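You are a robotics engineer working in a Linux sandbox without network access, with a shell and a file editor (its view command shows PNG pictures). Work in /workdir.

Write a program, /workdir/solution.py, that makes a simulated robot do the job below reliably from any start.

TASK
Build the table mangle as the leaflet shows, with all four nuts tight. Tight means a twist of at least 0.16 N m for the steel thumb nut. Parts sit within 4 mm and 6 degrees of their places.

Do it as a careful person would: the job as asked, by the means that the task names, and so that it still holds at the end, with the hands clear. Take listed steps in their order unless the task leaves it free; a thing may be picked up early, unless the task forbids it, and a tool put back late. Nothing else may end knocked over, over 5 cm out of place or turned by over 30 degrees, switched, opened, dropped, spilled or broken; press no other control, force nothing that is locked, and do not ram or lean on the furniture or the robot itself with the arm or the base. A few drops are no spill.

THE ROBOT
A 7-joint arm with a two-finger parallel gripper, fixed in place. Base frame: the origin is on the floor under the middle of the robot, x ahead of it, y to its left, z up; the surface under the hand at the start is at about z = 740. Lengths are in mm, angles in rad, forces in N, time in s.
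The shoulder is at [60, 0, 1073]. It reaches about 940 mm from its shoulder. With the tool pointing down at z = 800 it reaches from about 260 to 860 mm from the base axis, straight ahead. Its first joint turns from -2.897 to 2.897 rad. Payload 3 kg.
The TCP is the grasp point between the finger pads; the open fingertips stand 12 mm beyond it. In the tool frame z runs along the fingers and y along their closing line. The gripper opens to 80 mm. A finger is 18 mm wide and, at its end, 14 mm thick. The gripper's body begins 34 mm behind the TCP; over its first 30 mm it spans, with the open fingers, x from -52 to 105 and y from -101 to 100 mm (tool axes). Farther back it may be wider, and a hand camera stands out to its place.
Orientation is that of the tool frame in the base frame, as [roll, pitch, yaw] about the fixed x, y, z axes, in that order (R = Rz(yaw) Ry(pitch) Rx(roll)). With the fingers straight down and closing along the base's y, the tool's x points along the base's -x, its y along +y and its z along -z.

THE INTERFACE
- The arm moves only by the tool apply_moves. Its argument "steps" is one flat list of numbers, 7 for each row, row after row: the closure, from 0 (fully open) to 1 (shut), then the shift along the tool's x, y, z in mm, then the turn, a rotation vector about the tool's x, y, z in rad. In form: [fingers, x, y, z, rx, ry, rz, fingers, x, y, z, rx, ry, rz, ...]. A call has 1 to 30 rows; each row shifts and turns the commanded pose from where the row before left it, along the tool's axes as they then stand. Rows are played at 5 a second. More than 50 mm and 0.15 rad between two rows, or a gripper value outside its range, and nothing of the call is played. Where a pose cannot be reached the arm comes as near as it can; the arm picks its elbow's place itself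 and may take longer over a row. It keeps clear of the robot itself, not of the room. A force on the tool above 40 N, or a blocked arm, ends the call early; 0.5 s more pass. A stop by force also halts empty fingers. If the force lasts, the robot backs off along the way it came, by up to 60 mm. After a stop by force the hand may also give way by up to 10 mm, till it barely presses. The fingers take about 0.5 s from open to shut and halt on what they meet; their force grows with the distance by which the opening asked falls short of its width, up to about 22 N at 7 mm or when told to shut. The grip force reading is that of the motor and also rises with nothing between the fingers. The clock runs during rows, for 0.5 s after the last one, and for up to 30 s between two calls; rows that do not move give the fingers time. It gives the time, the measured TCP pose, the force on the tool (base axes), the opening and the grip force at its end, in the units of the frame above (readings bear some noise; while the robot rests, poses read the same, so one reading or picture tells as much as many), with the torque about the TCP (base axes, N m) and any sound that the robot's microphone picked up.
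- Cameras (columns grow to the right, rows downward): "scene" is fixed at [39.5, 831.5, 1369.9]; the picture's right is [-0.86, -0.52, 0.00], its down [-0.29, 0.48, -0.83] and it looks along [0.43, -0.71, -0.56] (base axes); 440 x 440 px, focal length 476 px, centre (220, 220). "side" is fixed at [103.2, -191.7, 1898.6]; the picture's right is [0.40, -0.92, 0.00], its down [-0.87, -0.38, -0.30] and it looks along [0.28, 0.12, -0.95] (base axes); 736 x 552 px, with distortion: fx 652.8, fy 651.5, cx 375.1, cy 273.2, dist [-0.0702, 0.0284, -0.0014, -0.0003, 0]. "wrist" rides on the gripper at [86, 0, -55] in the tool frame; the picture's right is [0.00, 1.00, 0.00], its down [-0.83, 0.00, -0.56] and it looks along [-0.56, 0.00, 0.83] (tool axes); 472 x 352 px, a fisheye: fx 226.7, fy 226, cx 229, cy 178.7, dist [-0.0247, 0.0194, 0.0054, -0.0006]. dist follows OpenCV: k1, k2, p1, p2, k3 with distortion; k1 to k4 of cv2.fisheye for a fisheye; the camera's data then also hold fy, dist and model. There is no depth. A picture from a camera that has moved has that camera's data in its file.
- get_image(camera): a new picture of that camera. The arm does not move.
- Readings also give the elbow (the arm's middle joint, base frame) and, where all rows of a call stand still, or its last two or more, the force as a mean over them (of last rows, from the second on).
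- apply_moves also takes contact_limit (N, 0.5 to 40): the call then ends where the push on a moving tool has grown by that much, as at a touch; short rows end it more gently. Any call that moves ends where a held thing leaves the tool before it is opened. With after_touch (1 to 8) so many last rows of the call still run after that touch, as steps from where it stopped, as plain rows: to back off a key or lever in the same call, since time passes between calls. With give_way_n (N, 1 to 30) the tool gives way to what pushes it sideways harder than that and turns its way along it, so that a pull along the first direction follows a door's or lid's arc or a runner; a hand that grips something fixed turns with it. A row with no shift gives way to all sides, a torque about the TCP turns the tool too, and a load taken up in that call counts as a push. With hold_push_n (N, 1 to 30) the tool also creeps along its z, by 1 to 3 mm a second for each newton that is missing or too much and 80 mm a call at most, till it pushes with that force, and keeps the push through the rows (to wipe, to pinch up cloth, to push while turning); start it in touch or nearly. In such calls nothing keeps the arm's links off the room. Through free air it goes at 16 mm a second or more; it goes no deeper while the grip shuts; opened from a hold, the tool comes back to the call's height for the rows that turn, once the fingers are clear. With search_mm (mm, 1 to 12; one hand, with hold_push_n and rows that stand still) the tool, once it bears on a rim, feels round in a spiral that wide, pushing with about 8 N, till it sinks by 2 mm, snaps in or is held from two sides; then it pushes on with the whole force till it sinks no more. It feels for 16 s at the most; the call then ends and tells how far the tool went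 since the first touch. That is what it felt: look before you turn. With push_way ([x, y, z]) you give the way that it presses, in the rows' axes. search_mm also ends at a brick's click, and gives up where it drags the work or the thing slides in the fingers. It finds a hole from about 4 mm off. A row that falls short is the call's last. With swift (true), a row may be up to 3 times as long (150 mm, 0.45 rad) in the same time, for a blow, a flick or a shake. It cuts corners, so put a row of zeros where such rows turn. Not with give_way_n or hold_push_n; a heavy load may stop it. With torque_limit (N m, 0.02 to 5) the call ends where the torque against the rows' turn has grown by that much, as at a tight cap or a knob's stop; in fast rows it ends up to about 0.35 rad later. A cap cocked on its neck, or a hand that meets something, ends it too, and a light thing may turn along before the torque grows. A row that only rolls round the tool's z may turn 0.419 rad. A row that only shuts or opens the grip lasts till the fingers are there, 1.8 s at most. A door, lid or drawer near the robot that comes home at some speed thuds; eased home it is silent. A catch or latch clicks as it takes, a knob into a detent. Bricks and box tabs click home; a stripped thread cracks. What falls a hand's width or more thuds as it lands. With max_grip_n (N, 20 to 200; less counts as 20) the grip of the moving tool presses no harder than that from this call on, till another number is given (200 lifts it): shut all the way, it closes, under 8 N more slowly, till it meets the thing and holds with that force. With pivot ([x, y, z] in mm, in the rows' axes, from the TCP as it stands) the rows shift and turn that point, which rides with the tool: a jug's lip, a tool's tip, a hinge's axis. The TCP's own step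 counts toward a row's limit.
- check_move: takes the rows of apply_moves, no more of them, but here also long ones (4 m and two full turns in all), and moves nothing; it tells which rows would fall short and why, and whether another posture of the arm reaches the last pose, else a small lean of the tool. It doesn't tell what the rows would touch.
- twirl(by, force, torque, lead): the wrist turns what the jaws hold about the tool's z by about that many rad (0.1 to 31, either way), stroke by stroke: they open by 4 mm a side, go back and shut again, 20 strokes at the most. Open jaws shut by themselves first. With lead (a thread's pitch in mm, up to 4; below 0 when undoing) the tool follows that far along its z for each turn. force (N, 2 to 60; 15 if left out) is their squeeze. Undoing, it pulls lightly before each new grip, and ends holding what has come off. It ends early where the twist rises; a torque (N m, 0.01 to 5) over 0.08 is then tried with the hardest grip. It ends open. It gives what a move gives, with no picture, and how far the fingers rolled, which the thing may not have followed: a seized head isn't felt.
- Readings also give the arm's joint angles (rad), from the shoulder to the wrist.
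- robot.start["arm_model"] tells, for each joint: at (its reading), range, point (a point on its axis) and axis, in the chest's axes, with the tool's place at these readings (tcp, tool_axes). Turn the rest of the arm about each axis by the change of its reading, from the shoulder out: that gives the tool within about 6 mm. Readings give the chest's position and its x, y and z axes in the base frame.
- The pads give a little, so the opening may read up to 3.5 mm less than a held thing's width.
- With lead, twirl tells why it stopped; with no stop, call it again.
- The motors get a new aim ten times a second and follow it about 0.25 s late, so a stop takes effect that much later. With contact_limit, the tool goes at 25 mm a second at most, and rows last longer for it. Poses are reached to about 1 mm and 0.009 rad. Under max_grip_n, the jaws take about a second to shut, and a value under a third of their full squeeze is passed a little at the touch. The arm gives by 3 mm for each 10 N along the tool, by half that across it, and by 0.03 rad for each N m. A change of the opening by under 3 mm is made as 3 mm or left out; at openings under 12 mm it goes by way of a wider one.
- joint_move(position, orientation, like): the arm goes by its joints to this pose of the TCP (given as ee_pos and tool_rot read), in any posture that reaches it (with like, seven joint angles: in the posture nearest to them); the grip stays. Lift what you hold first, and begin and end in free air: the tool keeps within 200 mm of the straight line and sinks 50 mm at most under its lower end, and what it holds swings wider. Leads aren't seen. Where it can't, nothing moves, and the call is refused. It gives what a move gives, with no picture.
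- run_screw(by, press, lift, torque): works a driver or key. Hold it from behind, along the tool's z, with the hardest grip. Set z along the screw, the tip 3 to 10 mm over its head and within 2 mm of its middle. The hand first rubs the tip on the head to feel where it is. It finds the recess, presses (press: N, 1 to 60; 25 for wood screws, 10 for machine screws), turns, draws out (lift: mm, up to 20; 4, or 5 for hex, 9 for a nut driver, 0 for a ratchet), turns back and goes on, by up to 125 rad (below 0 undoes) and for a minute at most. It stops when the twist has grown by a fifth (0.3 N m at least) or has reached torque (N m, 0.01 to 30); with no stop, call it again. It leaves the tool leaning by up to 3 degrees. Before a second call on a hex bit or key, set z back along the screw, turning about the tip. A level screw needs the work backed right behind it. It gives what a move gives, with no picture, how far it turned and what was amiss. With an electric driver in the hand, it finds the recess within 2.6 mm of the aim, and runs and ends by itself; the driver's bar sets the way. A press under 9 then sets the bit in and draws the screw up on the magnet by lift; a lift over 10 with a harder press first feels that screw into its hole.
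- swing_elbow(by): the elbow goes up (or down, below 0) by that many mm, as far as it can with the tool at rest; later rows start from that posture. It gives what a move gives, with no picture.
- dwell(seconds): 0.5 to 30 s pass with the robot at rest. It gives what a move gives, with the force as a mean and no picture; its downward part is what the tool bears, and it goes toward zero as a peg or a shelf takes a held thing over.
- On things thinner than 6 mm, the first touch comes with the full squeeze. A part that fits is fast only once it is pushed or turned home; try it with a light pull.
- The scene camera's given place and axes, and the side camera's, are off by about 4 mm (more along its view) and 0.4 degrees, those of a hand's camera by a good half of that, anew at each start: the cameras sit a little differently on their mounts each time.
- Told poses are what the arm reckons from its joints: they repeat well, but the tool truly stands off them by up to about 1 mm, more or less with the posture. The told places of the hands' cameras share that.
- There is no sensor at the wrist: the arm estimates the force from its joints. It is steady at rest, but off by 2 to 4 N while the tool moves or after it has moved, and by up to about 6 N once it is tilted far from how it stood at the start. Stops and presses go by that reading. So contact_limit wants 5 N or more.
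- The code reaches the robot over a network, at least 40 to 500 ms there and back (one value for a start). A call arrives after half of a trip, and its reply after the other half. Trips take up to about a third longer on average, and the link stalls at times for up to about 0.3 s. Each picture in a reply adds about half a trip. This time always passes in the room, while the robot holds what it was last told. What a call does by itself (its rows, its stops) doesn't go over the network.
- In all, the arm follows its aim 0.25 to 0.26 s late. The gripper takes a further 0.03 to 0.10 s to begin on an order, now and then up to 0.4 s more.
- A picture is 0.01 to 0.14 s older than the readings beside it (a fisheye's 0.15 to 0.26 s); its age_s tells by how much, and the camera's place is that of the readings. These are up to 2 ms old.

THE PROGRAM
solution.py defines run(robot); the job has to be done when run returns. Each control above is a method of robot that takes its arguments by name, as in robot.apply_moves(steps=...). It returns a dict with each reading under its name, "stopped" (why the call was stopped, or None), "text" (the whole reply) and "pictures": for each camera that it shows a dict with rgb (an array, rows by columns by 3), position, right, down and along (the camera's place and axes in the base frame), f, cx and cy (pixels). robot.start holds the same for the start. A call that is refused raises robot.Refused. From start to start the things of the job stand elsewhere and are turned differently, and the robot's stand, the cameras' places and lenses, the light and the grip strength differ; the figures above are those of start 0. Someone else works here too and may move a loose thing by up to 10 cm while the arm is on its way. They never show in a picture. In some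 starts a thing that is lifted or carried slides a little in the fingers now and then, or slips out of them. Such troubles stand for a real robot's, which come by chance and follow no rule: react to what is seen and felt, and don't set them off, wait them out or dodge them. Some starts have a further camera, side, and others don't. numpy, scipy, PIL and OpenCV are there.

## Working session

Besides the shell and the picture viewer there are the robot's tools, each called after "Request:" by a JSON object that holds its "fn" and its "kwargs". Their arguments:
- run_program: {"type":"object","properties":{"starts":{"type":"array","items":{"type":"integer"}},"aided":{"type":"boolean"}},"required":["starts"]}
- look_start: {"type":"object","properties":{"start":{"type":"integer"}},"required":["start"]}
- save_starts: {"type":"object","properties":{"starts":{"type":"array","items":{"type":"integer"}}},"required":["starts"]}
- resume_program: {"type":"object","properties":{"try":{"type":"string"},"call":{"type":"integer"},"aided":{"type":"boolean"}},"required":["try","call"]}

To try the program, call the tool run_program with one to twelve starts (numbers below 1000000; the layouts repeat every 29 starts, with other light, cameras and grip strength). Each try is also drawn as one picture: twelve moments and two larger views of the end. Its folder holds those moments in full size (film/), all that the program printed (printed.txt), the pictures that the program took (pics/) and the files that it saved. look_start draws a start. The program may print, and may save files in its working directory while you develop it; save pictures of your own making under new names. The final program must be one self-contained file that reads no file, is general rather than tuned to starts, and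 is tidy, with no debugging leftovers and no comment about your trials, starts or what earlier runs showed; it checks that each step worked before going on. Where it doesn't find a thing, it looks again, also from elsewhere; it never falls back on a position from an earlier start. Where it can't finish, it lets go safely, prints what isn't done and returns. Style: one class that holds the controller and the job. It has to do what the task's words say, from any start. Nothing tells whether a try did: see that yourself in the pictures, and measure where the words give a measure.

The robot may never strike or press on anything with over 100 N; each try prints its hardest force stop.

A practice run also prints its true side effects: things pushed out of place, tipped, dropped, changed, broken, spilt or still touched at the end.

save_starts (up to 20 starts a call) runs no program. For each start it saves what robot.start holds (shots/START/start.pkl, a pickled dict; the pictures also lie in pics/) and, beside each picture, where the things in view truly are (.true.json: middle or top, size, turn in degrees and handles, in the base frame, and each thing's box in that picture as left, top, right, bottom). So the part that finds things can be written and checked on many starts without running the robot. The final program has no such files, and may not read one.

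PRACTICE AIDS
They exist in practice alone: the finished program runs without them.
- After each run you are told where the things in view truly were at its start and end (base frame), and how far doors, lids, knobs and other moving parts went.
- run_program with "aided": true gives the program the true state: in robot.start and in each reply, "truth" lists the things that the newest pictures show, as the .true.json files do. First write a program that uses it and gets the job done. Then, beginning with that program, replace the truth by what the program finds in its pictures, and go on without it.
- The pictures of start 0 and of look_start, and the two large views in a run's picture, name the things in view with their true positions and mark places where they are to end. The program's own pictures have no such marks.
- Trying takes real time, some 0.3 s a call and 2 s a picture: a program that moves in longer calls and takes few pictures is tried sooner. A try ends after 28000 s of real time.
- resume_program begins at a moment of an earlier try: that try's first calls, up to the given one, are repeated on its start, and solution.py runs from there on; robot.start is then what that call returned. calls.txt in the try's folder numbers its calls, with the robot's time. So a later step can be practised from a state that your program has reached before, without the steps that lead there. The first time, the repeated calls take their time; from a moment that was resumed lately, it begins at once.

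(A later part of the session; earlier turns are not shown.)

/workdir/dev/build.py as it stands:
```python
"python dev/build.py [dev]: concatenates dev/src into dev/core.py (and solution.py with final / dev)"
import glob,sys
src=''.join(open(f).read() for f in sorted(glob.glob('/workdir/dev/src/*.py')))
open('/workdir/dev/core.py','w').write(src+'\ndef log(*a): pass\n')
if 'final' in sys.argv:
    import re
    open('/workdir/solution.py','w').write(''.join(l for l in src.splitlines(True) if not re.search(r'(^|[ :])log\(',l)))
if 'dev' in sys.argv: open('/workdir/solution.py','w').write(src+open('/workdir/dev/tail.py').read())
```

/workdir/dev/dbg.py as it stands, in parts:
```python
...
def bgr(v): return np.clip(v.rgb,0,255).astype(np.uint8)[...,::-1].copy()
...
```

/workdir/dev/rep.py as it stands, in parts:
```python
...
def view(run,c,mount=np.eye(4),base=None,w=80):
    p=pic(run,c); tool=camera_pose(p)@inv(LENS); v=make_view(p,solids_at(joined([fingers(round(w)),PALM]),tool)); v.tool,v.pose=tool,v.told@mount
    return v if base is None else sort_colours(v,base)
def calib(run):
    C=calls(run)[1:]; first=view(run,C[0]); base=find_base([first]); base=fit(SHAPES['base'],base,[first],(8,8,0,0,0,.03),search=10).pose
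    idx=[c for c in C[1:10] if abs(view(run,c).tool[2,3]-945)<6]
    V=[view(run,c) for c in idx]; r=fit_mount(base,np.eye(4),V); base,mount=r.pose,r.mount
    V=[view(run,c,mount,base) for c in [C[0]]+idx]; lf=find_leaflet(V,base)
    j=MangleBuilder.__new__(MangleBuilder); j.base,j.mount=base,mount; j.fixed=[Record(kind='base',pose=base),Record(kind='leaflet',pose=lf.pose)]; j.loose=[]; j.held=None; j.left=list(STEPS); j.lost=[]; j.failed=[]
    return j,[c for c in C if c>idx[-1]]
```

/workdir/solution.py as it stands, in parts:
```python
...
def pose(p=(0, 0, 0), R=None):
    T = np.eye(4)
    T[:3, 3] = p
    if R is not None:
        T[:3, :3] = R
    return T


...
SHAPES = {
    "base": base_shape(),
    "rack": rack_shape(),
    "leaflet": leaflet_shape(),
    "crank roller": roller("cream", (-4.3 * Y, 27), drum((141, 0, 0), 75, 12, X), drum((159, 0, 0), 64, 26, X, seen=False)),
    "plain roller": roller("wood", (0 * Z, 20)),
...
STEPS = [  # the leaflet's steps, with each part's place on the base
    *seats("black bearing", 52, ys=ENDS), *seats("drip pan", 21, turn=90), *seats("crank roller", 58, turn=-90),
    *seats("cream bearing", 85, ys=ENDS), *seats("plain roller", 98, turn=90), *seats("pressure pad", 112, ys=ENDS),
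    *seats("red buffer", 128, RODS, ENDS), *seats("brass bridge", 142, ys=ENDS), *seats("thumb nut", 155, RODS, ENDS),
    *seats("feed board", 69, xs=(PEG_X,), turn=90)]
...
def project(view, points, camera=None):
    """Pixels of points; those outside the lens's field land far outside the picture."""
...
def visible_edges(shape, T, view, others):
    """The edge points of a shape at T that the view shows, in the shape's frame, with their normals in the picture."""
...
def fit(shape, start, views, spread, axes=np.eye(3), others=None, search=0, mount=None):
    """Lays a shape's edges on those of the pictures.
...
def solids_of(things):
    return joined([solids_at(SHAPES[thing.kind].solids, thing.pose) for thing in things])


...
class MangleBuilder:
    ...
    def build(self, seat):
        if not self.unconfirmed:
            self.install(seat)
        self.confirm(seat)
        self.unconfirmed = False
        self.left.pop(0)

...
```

Request:
{"fn": "run_program", "kwargs": {"starts": [516,519,523,524,527,531,534,537,540,545,549,553]}}

```text
start 516: the program ran to its end; ended at 2533 s after 739 calls; force stops 0; side effects: none; picture: runs/049_start516/film.png
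truly, at the start (base frame, mm): black bearing middle [834.0, -31.0, 752.0], turned 0.0 degrees; black bearing middle [771.0, 99.0, 752.0], turned -171.0 degrees; cream bearing middle [528.0, 320.0, 760.0], turned -158.0 degrees; cream bearing middle [709.0, 174.0, 760.0], turned -103.0 degrees; pressure pad middle [836.0, 227.0, 747.0], turned -20.0 degrees; pressure pad middle [744.0, 347.0, 747.0], turned -44.0 degrees; brass bridge middle [632.0, 425.0, 745.0], turned -51.0 degrees; brass bridge middle [586.0, 226.0, 745.0], turned -53.0 degrees; red buffer middle [601.0, -1.0, 749.0], turned -73.0 degrees; red buffer middle [630.0, 300.0, 749.0], turned -108.0 degrees; red buffer middle [607.0, 165.0, 749.0], turned 113.0 degrees; red buffer middle [466.0, 376.0, 749.0], turned 17.0 degrees; crank roller middle [706.0, -326.0, 784.0], turned -90.0 degrees; plain roller middle [684.0, -436.0, 784.0], turned -90.0 degrees; drip pan middle [534.0, 68.0, 749.0], turned -88.0 degrees; feed board middle [529.0, -149.0, 747.0], turned -102.0 degrees
truly, at the end (base frame, mm): black bearing middle [693.0, 60.0, 792.0], turned -90.0 degrees; black bearing middle [693.0, -161.0, 792.0], turned 90.0 degrees; cream bearing middle [694.0, 61.0, 825.0], turned 90.0 degrees; cream bearing middle [695.0, -160.0, 825.0], turned -90.0 degrees; pressure pad middle [695.0, -160.0, 852.0], turned -90.0 degrees; pressure pad middle [695.0, 61.0, 852.0], turned -90.0 degrees; brass bridge middle [693.0, -160.0, 882.0], turned -90.0 degrees; brass bridge middle [693.0, 60.0, 882.0], turned -90.0 degrees; red buffer middle [719.0, 61.0, 868.0], turned 121.0 degrees; red buffer middle [668.0, -160.0, 868.0], turned -157.0 degrees; red buffer middle [720.0, -159.0, 868.0], turned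 68.0 degrees; red buffer middle [668.0, 60.0, 868.0], turned -50.0 degrees; crank roller middle [693.0, -72.0, 798.0], turned 180.0 degrees; plain roller middle [695.0, -48.0, 838.0], turned 0.0 degrees; drip pan middle [695.0, -50.0, 761.0], turned -90.0 degrees; feed board middle [638.0, -50.0, 809.0], turned -90.0 degrees
Setback: the grip missed the thumb nut.
Setback: the thumb nut is not where it was.
Done: all parts are on their seats and the four nuts are tight.

start 519: the program ran to its end; ended at 1845 s after 672 calls; force stops 0; side effects: none; picture: runs/049_start519/film.png
truly, at the start (base frame, mm): black bearing middle [632.0, 273.0, 752.0], turned -179.0 degrees; black bearing middle [602.0, 413.0, 752.0], turned -150.0 degrees; cream bearing middle [380.0, 523.0, 760.0], turned -84.0 degrees; cream bearing middle [251.0, 470.0, 760.0], turned 45.0 degrees; pressure pad middle [128.0, 583.0, 747.0], turned 128.0 degrees; pressure pad middle [371.0, 648.0, 747.0], turned 123.0 degrees; brass bridge middle [453.0, 419.0, 745.0], turned -117.0 degrees; brass bridge middle [371.0, 372.0, 745.0], turned -126.0 degrees; red buffer middle [169.0, 366.0, 749.0], turned 89.0 degrees; red buffer middle [97.0, 400.0, 749.0], turned -154.0 degrees; red buffer middle [230.0, 319.0, 749.0], turned -104.0 degrees; red buffer middle [139.0, 426.0, 749.0], turned -127.0 degrees; crank roller middle [730.0, 56.0, 784.0], turned -45.0 degrees; plain roller middle [792.0, -37.0, 784.0], turned -45.0 degrees; drip pan middle [301.0, 214.0, 749.0], turned -67.0 degrees; feed board middle [493.0, 61.0, 747.0], turned -40.0 degrees
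truly, at the end (base frame, mm): black bearing middle [449.0, 322.0, 792.0], turned 135.0 degrees; black bearing middle [604.0, 166.0, 792.0], turned -45.0 degrees; cream bearing middle [604.0, 166.0, 825.0], turned -45.0 degrees; cream bearing middle [448.0, 321.0, 825.0], turned -45.0 degrees; pressure pad middle [603.0, 165.0, 852.0], turned 135.0 degrees; pressure pad middle [448.0, 321.0, 852.0], turned 135.0 degrees; brass bridge middle [603.0, 165.0, 882.0], turned 135.0 degrees; brass bridge middle [447.0, 321.0, 882.0], turned -45.0 degrees; red buffer middle [430.0, 303.0, 868.0], turned 38.0 degrees; red buffer middle [622.0, 184.0, 868.0], turned 156.0 degrees; red buffer middle [466.0, 339.0, 868.0], turned -144.0 degrees; red buffer middle [586.0, 148.0, 868.0], turned -157.0 degrees; crank roller middle [542.0, 228.0, 798.0], turned -135.0 degrees; plain roller middle [527.0, 244.0, 838.0], turned 45.0 degrees; drip pan middle [527.0, 243.0, 761.0], turned -45.0 degrees; feed board middle [487.0, 204.0, 809.0], turned 135.0 degrees
Setback: the black bearing is not where it was.
Done: all parts are on their seats and the four nuts are tight.

start 523: the program ran to its end; ended at 2134 s after 793 calls; force stops 1, the hardest at 40 N; side effects: none; picture: runs/049_start523/film.png
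truly, at the start (base frame, mm): black bearing middle [440.0, -440.0, 752.0], turned -17.0 degrees; black bearing middle [621.0, -286.0, 752.0], turned -157.0 degrees; cream bearing middle [522.0, -389.0, 760.0], turned -94.0 degrees; cream bearing middle [498.0, -65.0, 760.0], turned 123.0 degrees; pressure pad middle [797.0, -98.0, 747.0], turned 85.0 degrees; pressure pad middle [644.0, -47.0, 747.0], turned 162.0 degrees; brass bridge middle [456.0, -141.0, 745.0], turned 47.0 degrees; brass bridge middle [414.0, -16.0, 745.0], turned -160.0 degrees; red buffer middle [588.0, 47.0, 749.0], turned -51.0 degrees; red buffer middle [528.0, -202.0, 749.0], turned 60.0 degrees; red buffer middle [515.0, -305.0, 749.0], turned -116.0 degrees; red buffer middle [675.0, 25.0, 749.0], turned -146.0 degrees; crank roller middle [163.0, -553.0, 784.0], turned -135.0 degrees; plain roller middle [69.0, -615.0, 784.0], turned -135.0 degrees; drip pan middle [317.0, -126.0, 749.0], turned -140.0 degrees; feed board middle [174.0, -342.0, 747.0], turned 69.0 degrees
truly, at the end (base frame, mm): black bearing middle [272.0, -427.0, 792.0], turned 44.0 degrees; black bearing middle [427.0, -271.0, 792.0], turned -135.0 degrees; cream bearing middle [272.0, -428.0, 825.0], turned -135.0 degrees; cream bearing middle [428.0, -272.0, 825.0], turned 45.0 degrees; pressure pad middle [428.0, -271.0, 852.0], turned 45.0 degrees; pressure pad middle [272.0, -427.0, 852.0], turned 45.0 degrees; brass bridge middle [271.0, -427.0, 882.0], turned 45.0 degrees; brass bridge middle [427.0, -271.0, 882.0], turned -135.0 degrees; red buffer middle [409.0, -254.0, 868.0], turned -123.0 degrees; red buffer middle [253.0, -409.0, 868.0], turned 10.0 degrees; red buffer middle [290.0, -446.0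, 868.0], turned 157.0 degrees; red buffer middle [445.0, -291.0, 868.0], turned 142.0 degrees; crank roller middle [334.0, -365.0, 798.0], turned 135.0 degrees; plain roller middle [352.0, -349.0, 838.0], turned -45.0 degrees; drip pan middle [349.0, -350.0, 761.0], turned -135.0 degrees; feed board middle [310.0, -311.0, 809.0], turned -135.0 degrees
Done: all parts are on their seats and the four nuts are tight.

start 524: the program ran to its end; ended at 2055 s after 710 calls; force stops 0; side effects: none; picture: runs/049_start524/film.png
truly, at the start (base frame, mm): black bearing middle [715.0, 325.0, 752.0], turned -113.0 degrees; black bearing middle [397.0, 429.0, 752.0], turned 148.0 degrees; cream bearing middle [751.0, 73.0, 760.0], turned 34.0 degrees; cream bearing middle [503.0, 386.0, 760.0], turned 113.0 degrees; pressure pad middle [591.0, 307.0, 747.0], turned 41.0 degrees; pressure pad middle [780.0, 417.0, 747.0], turned -120.0 degrees; brass bridge middle [461.0, 581.0, 745.0], turned 6.0 degrees; brass bridge middle [467.0, 504.0, 745.0], turned -102.0 degrees; red buffer middle [569.0, 468.0, 749.0], turned 173.0 degrees; red buffer middle [398.0, 560.0, 749.0], turned 22.0 degrees; red buffer middle [381.0, 307.0, 749.0], turned 23.0 degrees; red buffer middle [516.0, 256.0, 749.0], turned 162.0 degrees; crank roller middle [606.0, -226.0, 784.0], turned -90.0 degrees; plain roller middle [584.0, -336.0, 784.0], turned -90.0 degrees; drip pan middle [435.0, 187.0, 749.0], turned -73.0 degrees; feed board middle [406.0, -34.0, 747.0], turned 100.0 degrees
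truly, at the end (base frame, mm): black bearing middle [594.0, -60.0, 792.0], turned -90.0 degrees; black bearing middle [594.0, 161.0, 792.0], turned 90.0 degrees; cream bearing middle [594.0, -60.0, 825.0], turned 90.0 degrees; cream bearing middle [594.0, 160.0, 825.0], turned 90.0 degrees; pressure pad middle [593.0, 160.0, 852.0], turned -90.0 degrees; pressure pad middle [594.0, -60.0, 852.0], turned -90.0 degrees; brass bridge middle [593.0, 161.0, 882.0], turned -90.0 degrees; brass bridge middle [593.0, -59.0, 882.0], turned -90.0 degrees; red buffer middle [568.0, -59.0, 868.0], turned 112.0 degrees; red buffer middle [568.0, 160.0, 868.0], turned -64.0 degrees; red buffer middle [621.0, 160.0, 868.0], turned -47.0 degrees; red buffer middle [620.0, -60.0, 868.0], turned 87.0 degrees; crank roller middle [594.0, 27.0, 798.0], turned -180.0 degrees; plain roller middle [595.0, 51.0, 838.0], turned 0.0 degrees; drip pan middle [594.0, 49.0, 761.0], turned -90.0 degrees; feed board middle [540.0, 49.0, 809.0], turned 90.0 degrees
Setback: the black bearing is not where it was.
The brass bridge slipped out of the fingers.
Setback: stopped in row 6: the held thing left the tool; the commanded pose is now the measured one.
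The thumb nut slipped out of the fingers.
Setback: stopped in row 5: the held thing left the tool; the commanded pose is now the measured one.
Done: all parts are on their seats and the four nuts are tight.

start 527: the program ran to its end; ended at 1773 s after 662 calls; force stops 0; side effects: none; picture: runs/049_start527/film.png
truly, at the start (base frame, mm): black bearing middle [213.0, 743.0, 752.0], turned -176.0 degrees; black bearing middle [40.0, 463.0, 752.0], turned 75.0 degrees; cream bearing middle [131.0, 658.0, 760.0], turned 19.0 degrees; cream bearing middle [350.0, 638.0, 760.0], turned -167.0 degrees; pressure pad middle [3.0, 730.0, 747.0], turned -64.0 degrees; pressure pad middle [149.0, 818.0, 747.0], turned 26.0 degrees; brass bridge middle [-86.0, 674.0, 745.0], turned -15.0 degrees; brass bridge middle [78.0, 594.0, 745.0], turned 76.0 degrees; red buffer middle [206.0, 370.0, 749.0], turned -46.0 degrees; red buffer middle [184.0, 293.0, 749.0], turned 150.0 degrees; red buffer middle [12.0, 550.0, 749.0], turned -81.0 degrees; red buffer middle [136.0, 440.0, 749.0], turned 142.0 degrees; crank roller middle [553.0, 233.0, 784.0], turned -45.0 degrees; plain roller middle [615.0, 140.0, 784.0], turned -45.0 degrees; drip pan middle [185.0, 556.0, 749.0], turned -134.0 degrees; feed board middle [299.0, 228.0, 747.0], turned -69.0 degrees
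truly, at the end (base frame, mm): black bearing middle [272.0, 498.0, 792.0], turned 135.0 degrees; black bearing middle [426.0, 342.0, 792.0], turned -45.0 degrees; cream bearing middle [271.0, 498.0, 825.0], turned -45.0 degrees; cream bearing middle [428.0, 342.0, 825.0], turned 135.0 degrees; pressure pad middle [272.0, 498.0, 852.0], turned 135.0 degrees; pressure pad middle [428.0, 343.0, 852.0], turned -45.0 degrees; brass bridge middle [271.0, 497.0, 882.0], turned -45.0 degrees; brass bridge middle [427.0, 343.0, 882.0], turned -45.0 degrees; red buffer middle [290.0, 516.0, 868.0], turned -96.0 degrees; red buffer middle [446.0, 361.0, 868.0], turned 120.0 degrees; red buffer middle [253.0, 480.0, 868.0], turned -157.0 degrees; red buffer middle [409.0, 325.0, 868.0], turned 87.0 degrees; crank roller middle [365.0, 404.0, 798.0], turned -135.0 degrees; plain roller middle [348.0, 422.0, 838.0], turned 45.0 degrees; drip pan middle [349.0, 421.0, 761.0], turned -45.0 degrees; feed board middle [310.0, 381.0, 809.0], turned -45.0 degrees
Setback: the grip missed the red buffer.
Setback: the red buffer is not where it was.
Done: all parts are on their seats and the four nuts are tight.

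start 531: the program ran to its end; ended at 1869 s after 671 calls; force stops 0; side effects: none; picture: runs/049_start531/film.png
truly, at the start (base frame, mm): black bearing middle [651.0, 327.0, 752.0], turned -25.0 degrees; black bearing middle [380.0, 554.0, 752.0], turned 156.0 degrees; cream bearing middle [572.0, 473.0, 760.0], turned 153.0 degrees; cream bearing middle [228.0, 484.0, 760.0], turned -21.0 degrees; pressure pad middle [104.0, 555.0, 747.0], turned 54.0 degrees; pressure pad middle [265.0, 771.0, 747.0], turned -175.0 degrees; brass bridge middle [173.0, 400.0, 745.0], turned -80.0 degrees; brass bridge middle [462.0, 706.0, 745.0], turned 68.0 degrees; red buffer middle [270.0, 665.0, 749.0], turned 56.0 degrees; red buffer middle [477.0, 485.0, 749.0], turned -121.0 degrees; red buffer middle [485.0, 534.0, 749.0], turned -153.0 degrees; red buffer middle [279.0, 572.0, 749.0], turned -113.0 degrees; crank roller middle [730.0, 127.0, 784.0], turned -45.0 degrees; plain roller middle [792.0, 34.0, 784.0], turned -45.0 degrees; drip pan middle [321.0, 264.0, 749.0], turned 135.0 degrees; feed board middle [477.0, 84.0, 747.0], turned -51.0 degrees
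truly, at the end (base frame, mm): black bearing middle [449.0, 393.0, 792.0], turned -46.0 degrees; black bearing middle [605.0, 236.0, 792.0], turned 135.0 degrees; cream bearing middle [448.0, 393.0, 825.0], turned 135.0 degrees; cream bearing middle [604.0, 236.0, 825.0], turned -45.0 degrees; pressure pad middle [447.0, 392.0, 852.0], turned -45.0 degrees; pressure pad middle [604.0, 235.0, 852.0], turned 135.0 degrees; brass bridge middle [448.0, 391.0, 882.0], turned -45.0 degrees; brass bridge middle [604.0, 236.0, 882.0], turned -45.0 degrees; red buffer middle [467.0, 410.0, 868.0], turned 4.0 degrees; red buffer middle [623.0, 255.0, 868.0], turned -112.0 degrees; red buffer middle [586.0, 218.0, 868.0], turned -171.0 degrees; red buffer middle [430.0, 374.0, 868.0], turned -158.0 degrees; crank roller middle [543.0, 298.0, 798.0], turned -135.0 degrees; plain roller middle [525.0, 316.0, 838.0], turned 45.0 degrees; drip pan middle [526.0, 313.0, 761.0], turned 135.0 degrees; feed board middle [487.0, 275.0, 809.0], turned 135.0 degrees
Setback: the black bearing is not where it was.
Done: all parts are on their seats and the four nuts are tight.

start 534: the program ran to its end; ended at 1836 s after 646 calls; force stops 0; side effects: none; picture: runs/049_start534/film.png
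truly, at the start (base frame, mm): black bearing middle [525.0, 327.0, 752.0], turned -119.0 degrees; black bearing middle [598.0, 603.0, 752.0], turned -67.0 degrees; cream bearing middle [549.0, 522.0, 760.0], turned 82.0 degrees; cream bearing middle [349.0, 465.0, 760.0], turned -6.0 degrees; pressure pad middle [675.0, 293.0, 747.0], turned 168.0 degrees; pressure pad middle [668.0, 169.0, 747.0], turned -44.0 degrees; brass bridge middle [337.0, 357.0, 745.0], turned 171.0 degrees; brass bridge middle [690.0, 377.0, 745.0], turned -116.0 degrees; red buffer middle [340.0, 555.0, 749.0], turned -109.0 degrees; red buffer middle [513.0, 392.0, 749.0], turned 84.0 degrees; red buffer middle [484.0, 585.0, 749.0], turned 31.0 degrees; red buffer middle [675.0, 457.0, 749.0], turned 12.0 degrees; crank roller middle [556.0, -176.0, 784.0], turned -90.0 degrees; plain roller middle [534.0, -286.0, 784.0], turned -90.0 degrees; drip pan middle [363.0, 210.0, 749.0], turned 96.0 degrees; feed board middle [377.0, 57.0, 747.0], turned 180.0 degrees
truly, at the end (base frame, mm): black bearing middle [544.0, 210.0, 792.0], turned -90.0 degrees; black bearing middle [544.0, -10.0, 792.0], turned -90.0 degrees; cream bearing middle [544.0, -11.0, 825.0], turned 90.0 degrees; cream bearing middle [545.0, 211.0, 825.0], turned -90.0 degrees; pressure pad middle [544.0, 210.0, 852.0], turned 90.0 degrees; pressure pad middle [544.0, -10.0, 852.0], turned -90.0 degrees; brass bridge middle [543.0, 211.0, 882.0], turned 90.0 degrees; brass bridge middle [543.0, -10.0, 882.0], turned -90.0 degrees; red buffer middle [571.0, 210.0, 868.0], turned 162.0 degrees; red buffer middle [519.0, 210.0, 868.0], turned 22.0 degrees; red buffer middle [571.0, -10.0, 868.0], turned -42.0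 degrees; red buffer middle [518.0, -10.0, 868.0], turned -51.0 degrees; crank roller middle [544.0, 79.0, 798.0], turned 180.0 degrees; plain roller middle [545.0, 100.0, 838.0], turned 0.0 degrees; drip pan middle [544.0, 99.0, 761.0], turned 90.0 degrees; feed board middle [488.0, 100.0, 809.0], turned -90.0 degrees
Done: all parts are on their seats and the four nuts are tight.

start 537: the program ran to its end; ended at 2077 s after 697 calls; force stops 0; side effects: none; picture: runs/049_start537/film.png
truly, at the start (base frame, mm): black bearing middle [553.0, 411.0, 752.0], turned -72.0 degrees; black bearing middle [186.0, 663.0, 752.0], turned -9.0 degrees; cream bearing middle [54.0, 504.0, 760.0], turned 52.0 degrees; cream bearing middle [164.0, 393.0, 760.0], turned 147.0 degrees; pressure pad middle [363.0, 777.0, 747.0], turned -152.0 degrees; pressure pad middle [232.0, 470.0, 747.0], turned 46.0 degrees; brass bridge middle [122.0, 605.0, 745.0], turned 76.0 degrees; brass bridge middle [-59.0, 559.0, 745.0], turned -120.0 degrees; red buffer middle [165.0, 538.0, 749.0], turned 112.0 degrees; red buffer middle [57.0, 390.0, 749.0], turned 14.0 degrees; red buffer middle [282.0, 531.0, 749.0], turned 78.0 degrees; red buffer middle [447.0, 554.0, 749.0], turned 17.0 degrees; crank roller middle [659.0, 127.0, 784.0], turned -45.0 degrees; plain roller middle [721.0, 34.0, 784.0], turned -45.0 degrees; drip pan middle [269.0, 273.0, 749.0], turned -26.0 degrees; feed board middle [417.0, 121.0, 747.0], turned -37.0 degrees
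truly, at the end (base frame, mm): black bearing middle [534.0, 236.0, 792.0], turned -45.0 degrees; black bearing middle [378.0, 391.0, 792.0], turned -45.0 degrees; cream bearing middle [378.0, 392.0, 825.0], turned -45.0 degrees; cream bearing middle [533.0, 237.0, 825.0], turned 135.0 degrees; pressure pad middle [533.0, 236.0, 852.0], turned 135.0 degrees; pressure pad middle [378.0, 392.0, 852.0], turned -45.0 degrees; brass bridge middle [532.0, 236.0, 882.0], turned -46.0 degrees; brass bridge middle [378.0, 392.0, 882.0], turned 135.0 degrees; red buffer middle [396.0, 411.0, 868.0], turned 59.0 degrees; red buffer middle [360.0, 374.0, 868.0], turned -55.0 degrees; red buffer middle [515.0, 218.0, 868.0], turned 16.0 degrees; red buffer middle [552.0, 254.0, 868.0], turned -22.0 degrees; crank roller middle [471.0, 298.0, 798.0], turned -135.0 degrees; plain roller middle [456.0, 315.0, 838.0], turned 45.0 degrees; drip pan middle [456.0, 313.0, 761.0], turned -45.0 degrees; feed board middle [416.0, 275.0, 809.0], turned 135.0 degrees
The drip pan slipped out of the fingers.
Setback: stopped in row 3: the held thing left the tool; the commanded pose is now the measured one.
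Done: all parts are on their seats and the four nuts are tight.

start 540: the program ran to its end; ended at 2045 s after 788 calls; force stops 0; side effects: none; picture: runs/049_start540/film.png
truly, at the start (base frame, mm): black bearing middle [394.0, 716.0, 752.0], turned -30.0 degrees; black bearing middle [647.0, 395.0, 752.0], turned 143.0 degrees; cream bearing middle [303.0, 799.0, 760.0], turned -104.0 degrees; cream bearing middle [617.0, 524.0, 760.0], turned -122.0 degrees; pressure pad middle [184.0, 608.0, 747.0], turned -132.0 degrees; pressure pad middle [430.0, 600.0, 747.0], turned 46.0 degrees; brass bridge middle [96.0, 534.0, 745.0], turned 162.0 degrees; brass bridge middle [217.0, 445.0, 745.0], turned -57.0 degrees; red buffer middle [405.0, 503.0, 749.0], turned -110.0 degrees; red buffer middle [345.0, 478.0, 749.0], turned -85.0 degrees; red buffer middle [106.0, 691.0, 749.0], turned 43.0 degrees; red buffer middle [260.0, 563.0, 749.0], turned -64.0 degrees; crank roller middle [730.0, 198.0, 784.0], turned -45.0 degrees; plain roller middle [792.0, 105.0, 784.0], turned -45.0 degrees; drip pan middle [338.0, 367.0, 749.0], turned -62.0 degrees; feed board middle [508.0, 193.0, 747.0], turned -29.0 degrees
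truly, at the end (base frame, mm): black bearing middle [448.0, 462.0, 792.0], turned -45.0 degrees; black bearing middle [604.0, 307.0, 792.0], turned -45.0 degrees; cream bearing middle [604.0, 307.0, 825.0], turned -45.0 degrees; cream bearing middle [449.0, 463.0, 825.0], turned 135.0 degrees; pressure pad middle [449.0, 462.0, 852.0], turned 135.0 degrees; pressure pad middle [604.0, 308.0, 852.0], turned -45.0 degrees; brass bridge middle [448.0, 463.0, 882.0], turned 135.0 degrees; brass bridge middle [604.0, 306.0, 882.0], turned -45.0 degrees; red buffer middle [622.0, 325.0, 868.0], turned -1.0 degrees; red buffer middle [585.0, 289.0, 868.0], turned -61.0 degrees; red buffer middle [429.0, 444.0, 868.0], turned -23.0 degrees; red buffer middle [466.0, 481.0, 868.0], turned -113.0 degrees; crank roller middle [542.0, 369.0, 798.0], turned -135.0 degrees; plain roller middle [528.0, 385.0, 838.0], turned 45.0 degrees; drip pan middle [526.0, 384.0, 761.0], turned -45.0 degrees; feed board middle [487.0, 346.0, 809.0], turned 135.0 degrees
The black bearing slipped out of the fingers.
Setback: stopped in row 4: the held thing left the tool; the commanded pose is now the measured one.
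The black bearing slipped out of the fingers.
Setback: stopped in row 5: the held thing left the tool; the commanded pose is now the measured one.
The cream bearing slipped out of the fingers.
Setback: stopped in row 17: the held thing left the tool; the commanded pose is now the measured one.
Setback: the cream bearing is not where it was.
Done: all parts are on their seats and the four nuts are tight.

start 545: the program ran to its end; ended at 1809 s after 707 calls; force stops 0; side effects: none; picture: runs/049_start545/film.png
truly, at the start (base frame, mm): black bearing middle [834.0, -32.0, 752.0], turned 0.0 degrees; black bearing middle [771.0, 99.0, 752.0], turned -171.0 degrees; cream bearing middle [528.0, 320.0, 760.0], turned -158.0 degrees; cream bearing middle [709.0, 174.0, 760.0], turned -103.0 degrees; pressure pad middle [836.0, 226.0, 747.0], turned -20.0 degrees; pressure pad middle [745.0, 346.0, 747.0], turned -44.0 degrees; brass bridge middle [632.0, 425.0, 745.0], turned -51.0 degrees; brass bridge middle [586.0, 226.0, 745.0], turned -53.0 degrees; red buffer middle [601.0, -2.0, 749.0], turned -73.0 degrees; red buffer middle [630.0, 300.0, 749.0], turned -108.0 degrees; red buffer middle [608.0, 165.0, 749.0], turned 113.0 degrees; red buffer middle [466.0, 375.0, 749.0], turned 17.0 degrees; crank roller middle [706.0, -326.0, 784.0], turned -90.0 degrees; plain roller middle [684.0, -436.0, 784.0], turned -90.0 degrees; drip pan middle [534.0, 68.0, 749.0], turned -89.0 degrees; feed board middle [529.0, -149.0, 747.0], turned -102.0 degrees
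truly, at the end (base frame, mm): black bearing middle [693.0, 60.0, 792.0], turned -90.0 degrees; black bearing middle [694.0, -160.0, 792.0], turned 90.0 degrees; cream bearing middle [694.0, 61.0, 825.0], turned 90.0 degrees; cream bearing middle [694.0, -160.0, 825.0], turned -90.0 degrees; pressure pad middle [693.0, -160.0, 852.0], turned -90.0 degrees; pressure pad middle [693.0, 60.0, 852.0], turned -90.0 degrees; brass bridge middle [693.0, -160.0, 882.0], turned -90.0 degrees; brass bridge middle [693.0, 60.0, 882.0], turned -90.0 degrees; red buffer middle [668.0, -160.0, 868.0], turned -88.0 degrees; red buffer middle [721.0, 60.0, 868.0], turned -156.0 degrees; red buffer middle [719.0, -160.0, 868.0], turned 48.0 degrees; red buffer middle [668.0, 60.0, 868.0], turned -52.0 degrees; crank roller middle [694.0, -72.0, 798.0], turned 180.0 degrees; plain roller middle [695.0, -50.0, 838.0], turned 0.0 degrees; drip pan middle [694.0, -50.0, 761.0], turned 90.0 degrees; feed board middle [638.0, -51.0, 809.0], turned -90.0 degrees
Setback: the red buffer is not where it was.
Done: all parts are on their seats and the four nuts are tight.

start 549: the program ran to its end; ended at 1720 s after 644 calls; force stops 1, the hardest at 40 N; side effects: none; picture: runs/049_start549/film.png
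truly, at the start (base frame, mm): black bearing middle [669.0, 27.0, 752.0], turned 106.0 degrees; black bearing middle [650.0, 98.0, 752.0], turned 90.0 degrees; cream bearing middle [619.0, 235.0, 760.0], turned 22.0 degrees; cream bearing middle [538.0, 293.0, 760.0], turned 173.0 degrees; pressure pad middle [464.0, 542.0, 747.0], turned -136.0 degrees; pressure pad middle [655.0, 441.0, 747.0], turned 41.0 degrees; brass bridge middle [427.0, 271.0, 745.0], turned 4.0 degrees; brass bridge middle [459.0, 370.0, 745.0], turned -8.0 degrees; red buffer middle [514.0, 423.0, 749.0], turned 126.0 degrees; red buffer middle [362.0, 223.0, 749.0], turned 114.0 degrees; red buffer middle [359.0, 331.0, 749.0], turned -67.0 degrees; red buffer middle [307.0, 181.0, 749.0], turned 82.0 degrees; crank roller middle [556.0, -276.0, 784.0], turned -90.0 degrees; plain roller middle [534.0, -386.0, 784.0], turned -90.0 degrees; drip pan middle [412.0, 108.0, 749.0], turned -87.0 degrees; feed board middle [375.0, -86.0, 747.0], turned -3.0 degrees
truly, at the end (base frame, mm): black bearing middle [545.0, 111.0, 792.0], turned -90.0 degrees; black bearing middle [544.0, -110.0, 792.0], turned -91.0 degrees; cream bearing middle [545.0, -110.0, 825.0], turned -90.0 degrees; cream bearing middle [544.0, 111.0, 825.0], turned 90.0 degrees; pressure pad middle [544.0, 111.0, 852.0], turned 90.0 degrees; pressure pad middle [544.0, -110.0, 852.0], turned -90.0 degrees; brass bridge middle [543.0, -111.0, 882.0], turned -90.0 degrees; brass bridge middle [543.0, 110.0, 882.0], turned -90.0 degrees; red buffer middle [518.0, 111.0, 868.0], turned 63.0 degrees; red buffer middle [518.0, -110.0, 868.0], turned 63.0 degrees; red buffer middle [571.0, 110.0, 868.0], turned -140.0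 degrees; red buffer middle [570.0, -109.0, 868.0], turned 23.0 degrees; crank roller middle [544.0, -23.0, 798.0], turned 180.0 degrees; plain roller middle [545.0, 2.0, 838.0], turned 0.0 degrees; drip pan middle [544.0, 1.0, 761.0], turned 90.0 degrees; feed board middle [488.0, 0.0, 809.0], turned 90.0 degrees
Done: all parts are on their seats and the four nuts are tight.

start 553: the program ran to its end; ended at 1831 s after 637 calls; force stops 0; side effects: none; picture: runs/049_start553/film.png
truly, at the start (base frame, mm): black bearing middle [715.0, 324.0, 752.0], turned -113.0 degrees; black bearing middle [397.0, 428.0, 752.0], turned 148.0 degrees; cream bearing middle [751.0, 73.0, 760.0], turned 34.0 degrees; cream bearing middle [503.0, 385.0, 760.0], turned 113.0 degrees; pressure pad middle [591.0, 307.0, 747.0], turned 41.0 degrees; pressure pad middle [781.0, 417.0, 747.0], turned -120.0 degrees; brass bridge middle [461.0, 581.0, 745.0], turned 6.0 degrees; brass bridge middle [467.0, 503.0, 745.0], turned -102.0 degrees; red buffer middle [569.0, 468.0, 749.0], turned 173.0 degrees; red buffer middle [398.0, 560.0, 749.0], turned 22.0 degrees; red buffer middle [381.0, 307.0, 749.0], turned 23.0 degrees; red buffer middle [516.0, 256.0, 749.0], turned 162.0 degrees; crank roller middle [606.0, -226.0, 784.0], turned -90.0 degrees; plain roller middle [584.0, -336.0, 784.0], turned -90.0 degrees; drip pan middle [435.0, 187.0, 749.0], turned -73.0 degrees; feed board middle [406.0, -34.0, 747.0], turned 100.0 degrees
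truly, at the end (base frame, mm): black bearing middle [594.0, -60.0, 792.0], turned -90.0 degrees; black bearing middle [595.0, 160.0, 792.0], turned 90.0 degrees; cream bearing middle [595.0, -60.0, 825.0], turned 90.0 degrees; cream bearing middle [595.0, 160.0, 825.0], turned 90.0 degrees; pressure pad middle [594.0, 160.0, 852.0], turned -90.0 degrees; pressure pad middle [595.0, -60.0, 852.0], turned -90.0 degrees; brass bridge middle [593.0, 160.0, 882.0], turned -90.0 degrees; brass bridge middle [594.0, -60.0, 882.0], turned -90.0 degrees; red buffer middle [569.0, -60.0, 868.0], turned 109.0 degrees; red buffer middle [621.0, 160.0, 868.0], turned -67.0 degrees; red buffer middle [569.0, 160.0, 868.0], turned -43.0 degrees; red buffer middle [621.0, -60.0, 868.0], turned 90.0 degrees; crank roller middle [595.0, 28.0, 798.0], turned 180.0 degrees; plain roller middle [595.0, 50.0, 838.0], turned 0.0 degrees; drip pan middle [594.0, 50.0, 761.0], turned -90.0 degrees; feed board middle [539.0, 50.0, 809.0], turned 90.0 degrees
Done: all parts are on their seats and the four nuts are tight.
```

```bash
cd /workdir; md5sum solution.py; export NOBUILD=1; python - <<'E'
import subprocess,shutil
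shutil.copy('solution.py','/tmp/keep.py'); subprocess.run('python dev/build.py',shell=True); shutil.copy('/tmp/keep.py','solution.py')
E
cat > dev/t90.py <<'E'
from rep import *
ims=[]
for run in sorted(os.path.basename(r) for r in glob.glob('/workdir/runs/049_*')):
    j,C=calib(run); v=view(run,C[-1],j.mount,j.base)
    others=solids_of(j.fixed[:1]+[Record(kind=s.kind,pose=j.base@s.pose) for s in STEPS if s.kind!='thumb nut']); out=[]
    for s in STEPS:
        if s.kind=='thumb nut':
            P=j.base@s.pose
            r=max((fit(SHAPES[s.kind],P@pose((0,0,z)),[v],(1,1,3,0,0,0),j.base[:3,:3],others) for z in (0,4,8,12)),key=lambda r:r.score)
            out.append('%.2f off %.1f'%(r.score,np.linalg.norm(r.pose[:3,3]-P[:3,3])))
    print(run,out,flush=True); ims.append(bgr(v))
cv2.imwrite('/tmp/m.png',np.vstack([np.hstack(ims[i:i+4]) for i in (0,4,8)]))
E
python dev/t90.py; md5sum solution.py; ls runs/049_start523/film | head -20
```

```text
c532725e3965ba4528390fc0aa3c6355  solution.py
049_start516 ['0.77 off 1.2', '0.00 off 0.0', '0.00 off 0.0', '0.00 off 0.0']
049_start519 ['0.75 off 2.0', '0.00 off 0.0', '0.00 off 0.0', '0.73 off 0.4']
049_start523 ['0.73 off 0.7', '0.00 off 0.0', '0.00 off 0.0', '0.00 off 0.0']
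049_start524 ['0.00 off 0.0', '0.00 off 0.0', '0.00 off 0.0', '0.00 off 0.0']
049_start527 ['0.00 off 0.0', '0.00 off 0.0', '0.72 off 0.8', '0.00 off 0.0']
049_start531 ['0.76 off 0.5', '0.00 off 0.0', '0.00 off 0.0', '0.00 off 0.0']
049_start534 ['0.66 off 1.9', '0.00 off 0.0', '0.71 off 0.9', '0.00 off 0.0']
049_start537 ['0.58 off 1.0', '0.00 off 0.0', '0.58 off 0.4', '0.00 off 0.0']
049_start540 ['0.81 off 0.3', '0.00 off 0.0', '0.82 off 0.9', '0.00 off 0.0']
049_start545 ['0.48 off 0.3', '0.00 off 0.0', '0.00 off 0.0', '0.00 off 0.0']
049_start549 ['0.73 off 1.2', '0.00 off 0.0', '0.76 off 1.4', '0.00 off 0.0']
049_start553 ['0.68 off 1.8', '0.00 off 0.0', '0.67 off 2.9', '0.00 off 0.0']
c532725e3965ba4528390fc0aa3c6355  solution.py
00_0s.png
01_58s.png
02_117s.png
03_198s.png
04_317s.png
05_446s.png
06_689s.png
07_909s.png
08_1119s.png
09_1381s.png
10_1733s.png
11_2134s.png
```

View /tmp/m.png

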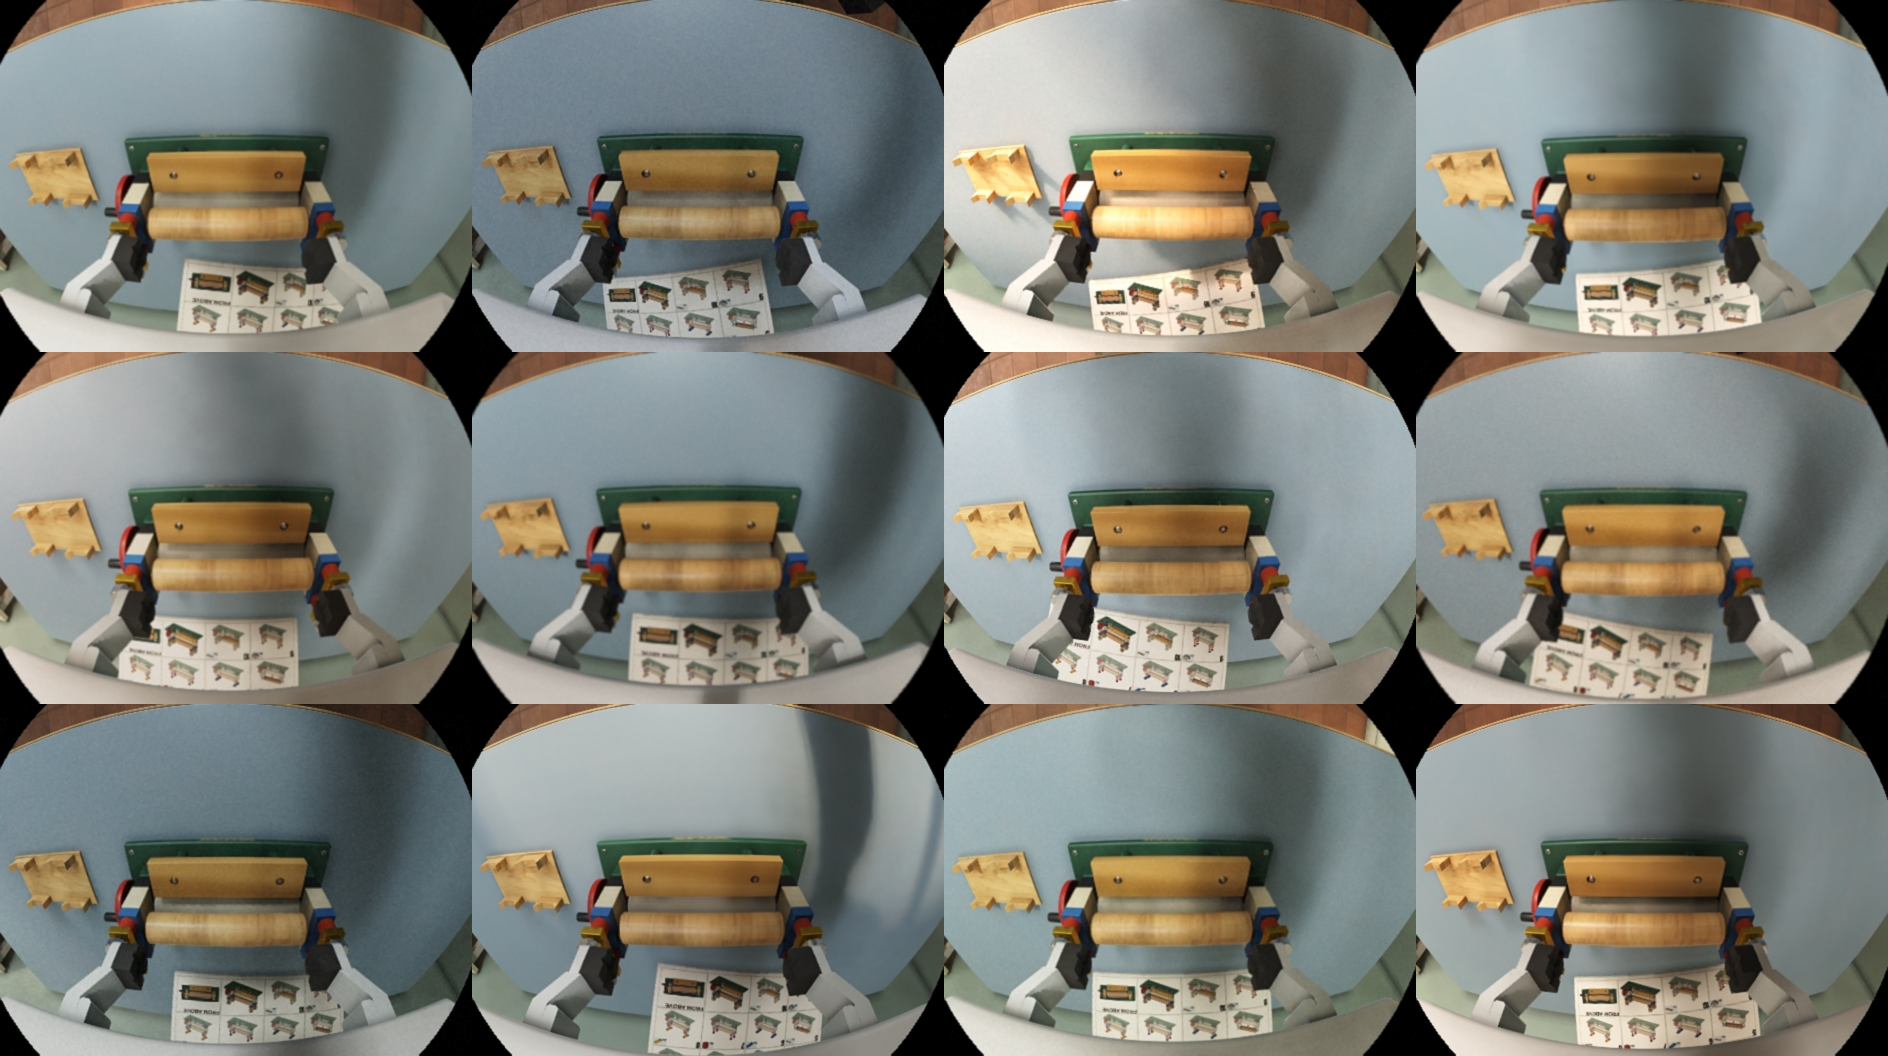

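```bash
cd /workdir; export NOBUILD=1; cat > dev/t91.py <<'E'
from rep import *
rows=[]
for run in sorted(os.path.basename(r) for r in glob.glob('/workdir/runs/049_*')):
    j,C=calib(run); V=[view(run,c,j.mount) for c in C[-40:]]
    others=solids_of(j.fixed[:1]+[Record(kind=s.kind,pose=j.base@s.pose) for s in STEPS[:-1] if s.kind!='thumb nut']); out=[]; row=[]
    for s in STEPS:
        if s.kind=='thumb nut':
            P=j.base@s.pose; sh=SHAPES[s.kind]
            v=[v for v in V if abs(v.tool[2,3]-975)<5 and visible_edges(sh,P,v,others).weight.sum()>35][-1]
            r=max((fit(sh,P@pose((0,0,z)),[v],(1,1,3,0,0,0),j.base[:3,:3],others) for z in (0,4,8,12)),key=lambda r:r.score)
            out.append('%.2f/%.1fmm'%(r.score,np.linalg.norm(r.pose[:3,3]-P[:3,3])))
            x,y=np.clip(project(v,P[:3,3])-30,0,(412,292)).astype(int); row.append(cv2.resize(bgr(v)[y:y+60,x:x+60],None,fx=2.6,fy=2.6,interpolation=cv2.INTER_CUBIC))
    print(run,out,flush=True); rows.append(np.vstack(row))
cv2.imwrite('/tmp/m.png',np.hstack(rows))
E
python dev/t91.py; md5sum solution.py; grep -n -i "start \|trial\|run 0\|TODO\|debug" solution.py | head
```

```text
049_start516 ['0.62/1.2mm', '0.72/1.5mm', '0.74/1.1mm', '0.63/1.5mm']
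049_start519 ['0.74/1.6mm', '0.72/1.7mm', '0.75/1.2mm', '0.64/2.3mm']
049_start523 ['0.80/1.2mm', '0.70/1.1mm', '0.78/0.7mm', '0.67/0.9mm']
049_start524 ['0.69/1.3mm', '0.62/1.6mm', '0.75/1.3mm', '0.62/1.5mm']
049_start527 ['0.74/1.1mm', '0.72/1.3mm', '0.73/1.5mm', '0.68/2.4mm']
049_start531 ['0.55/1.7mm', '0.66/1.6mm', '0.71/0.8mm', '0.60/1.6mm']
049_start534 ['0.70/1.3mm', '0.72/1.3mm', '0.77/1.1mm', '0.71/1.4mm']
049_start537 ['0.60/1.3mm', '0.61/1.5mm', '0.71/0.9mm', '0.63/1.6mm']
049_start540 ['0.68/1.5mm', '0.82/1.1mm', '0.72/1.1mm', '0.75/1.0mm']
049_start545 ['0.75/1.7mm', '0.66/2.0mm', '0.80/1.3mm', '0.68/1.9mm']
049_start549 ['0.74/1.4mm', '0.67/1.4mm', '0.77/0.8mm', '0.68/1.3mm']
049_start553 ['0.69/1.6mm', '0.79/1.8mm', '0.75/0.7mm', '0.82/1.0mm']
c532725e3965ba4528390fc0aa3c6355  solution.py
121:    start = np.einsum("si,sij->sj", eye - solids.centre, solids.R)
507:        trials = np.r_[[0 * values], draws.normal(0, width, (400 * len(free), len(free)))]
508:        columns = (np.clip(2 * (some @ slope.T + search) + 2.5, 0, strength.shape[1] - 1).astype(int) for some in batches(trials, 200))
510:        values = values + trials[np.argmax(merit - 0.004 * ((values + trials) ** 2).sum(1))]
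767:    result = max((fit(shape, start, chosen, spread, others=others, search=5) for start in starts), key=lambda one: one.score)
770:        fits += [fit(shape, start @ turn, chosen, spread, others=others, search=5)
771:                 for turn in shape.lookalikes for start in (T, result.pose)]
899:    """Evenly spaced poses from just after the start to the goal."""
1201:            start = self.aim
1474:        shape, start = SHAPES[self.held.kind], view.tool @ self.held.pose
```

View /tmp/m.png

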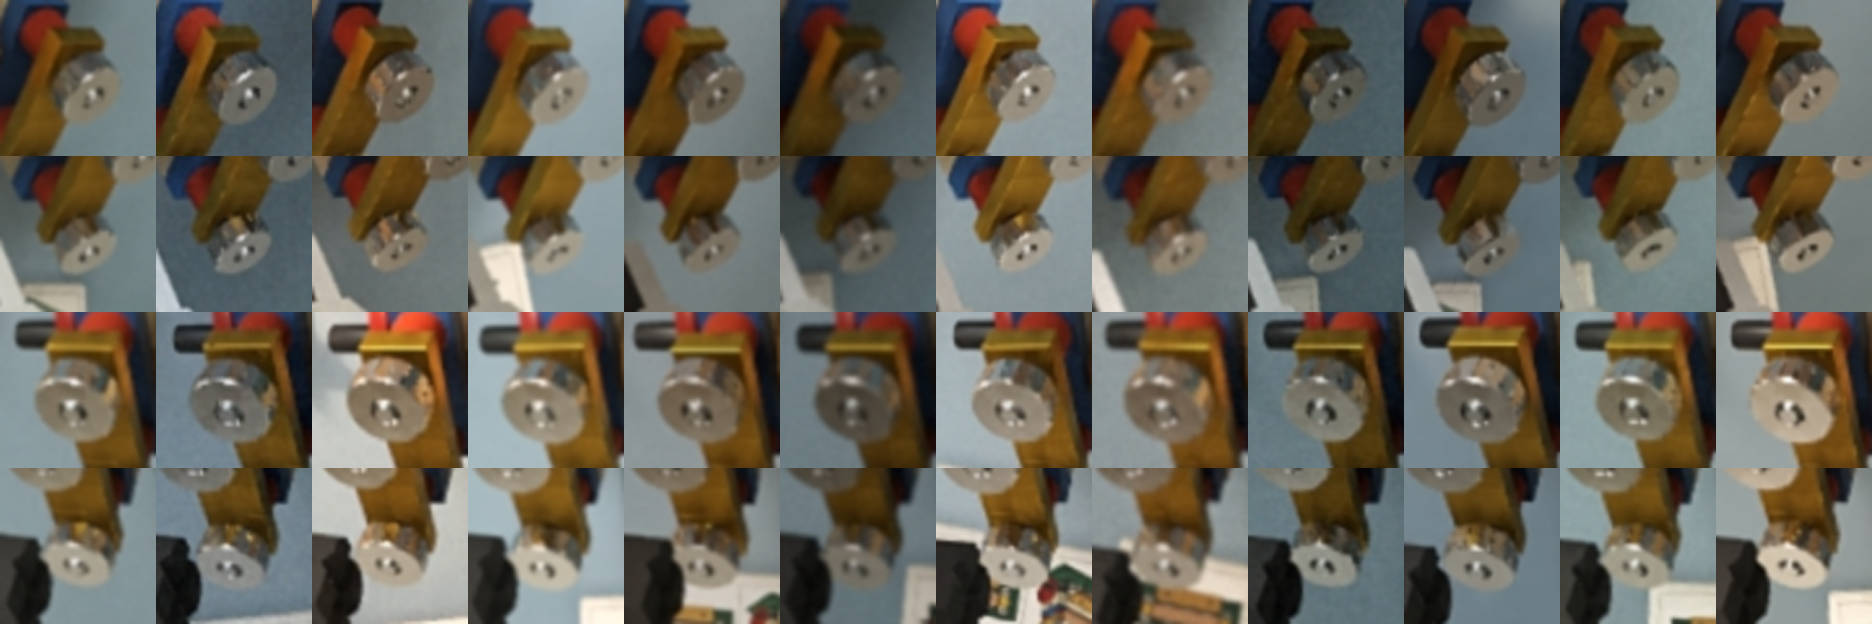

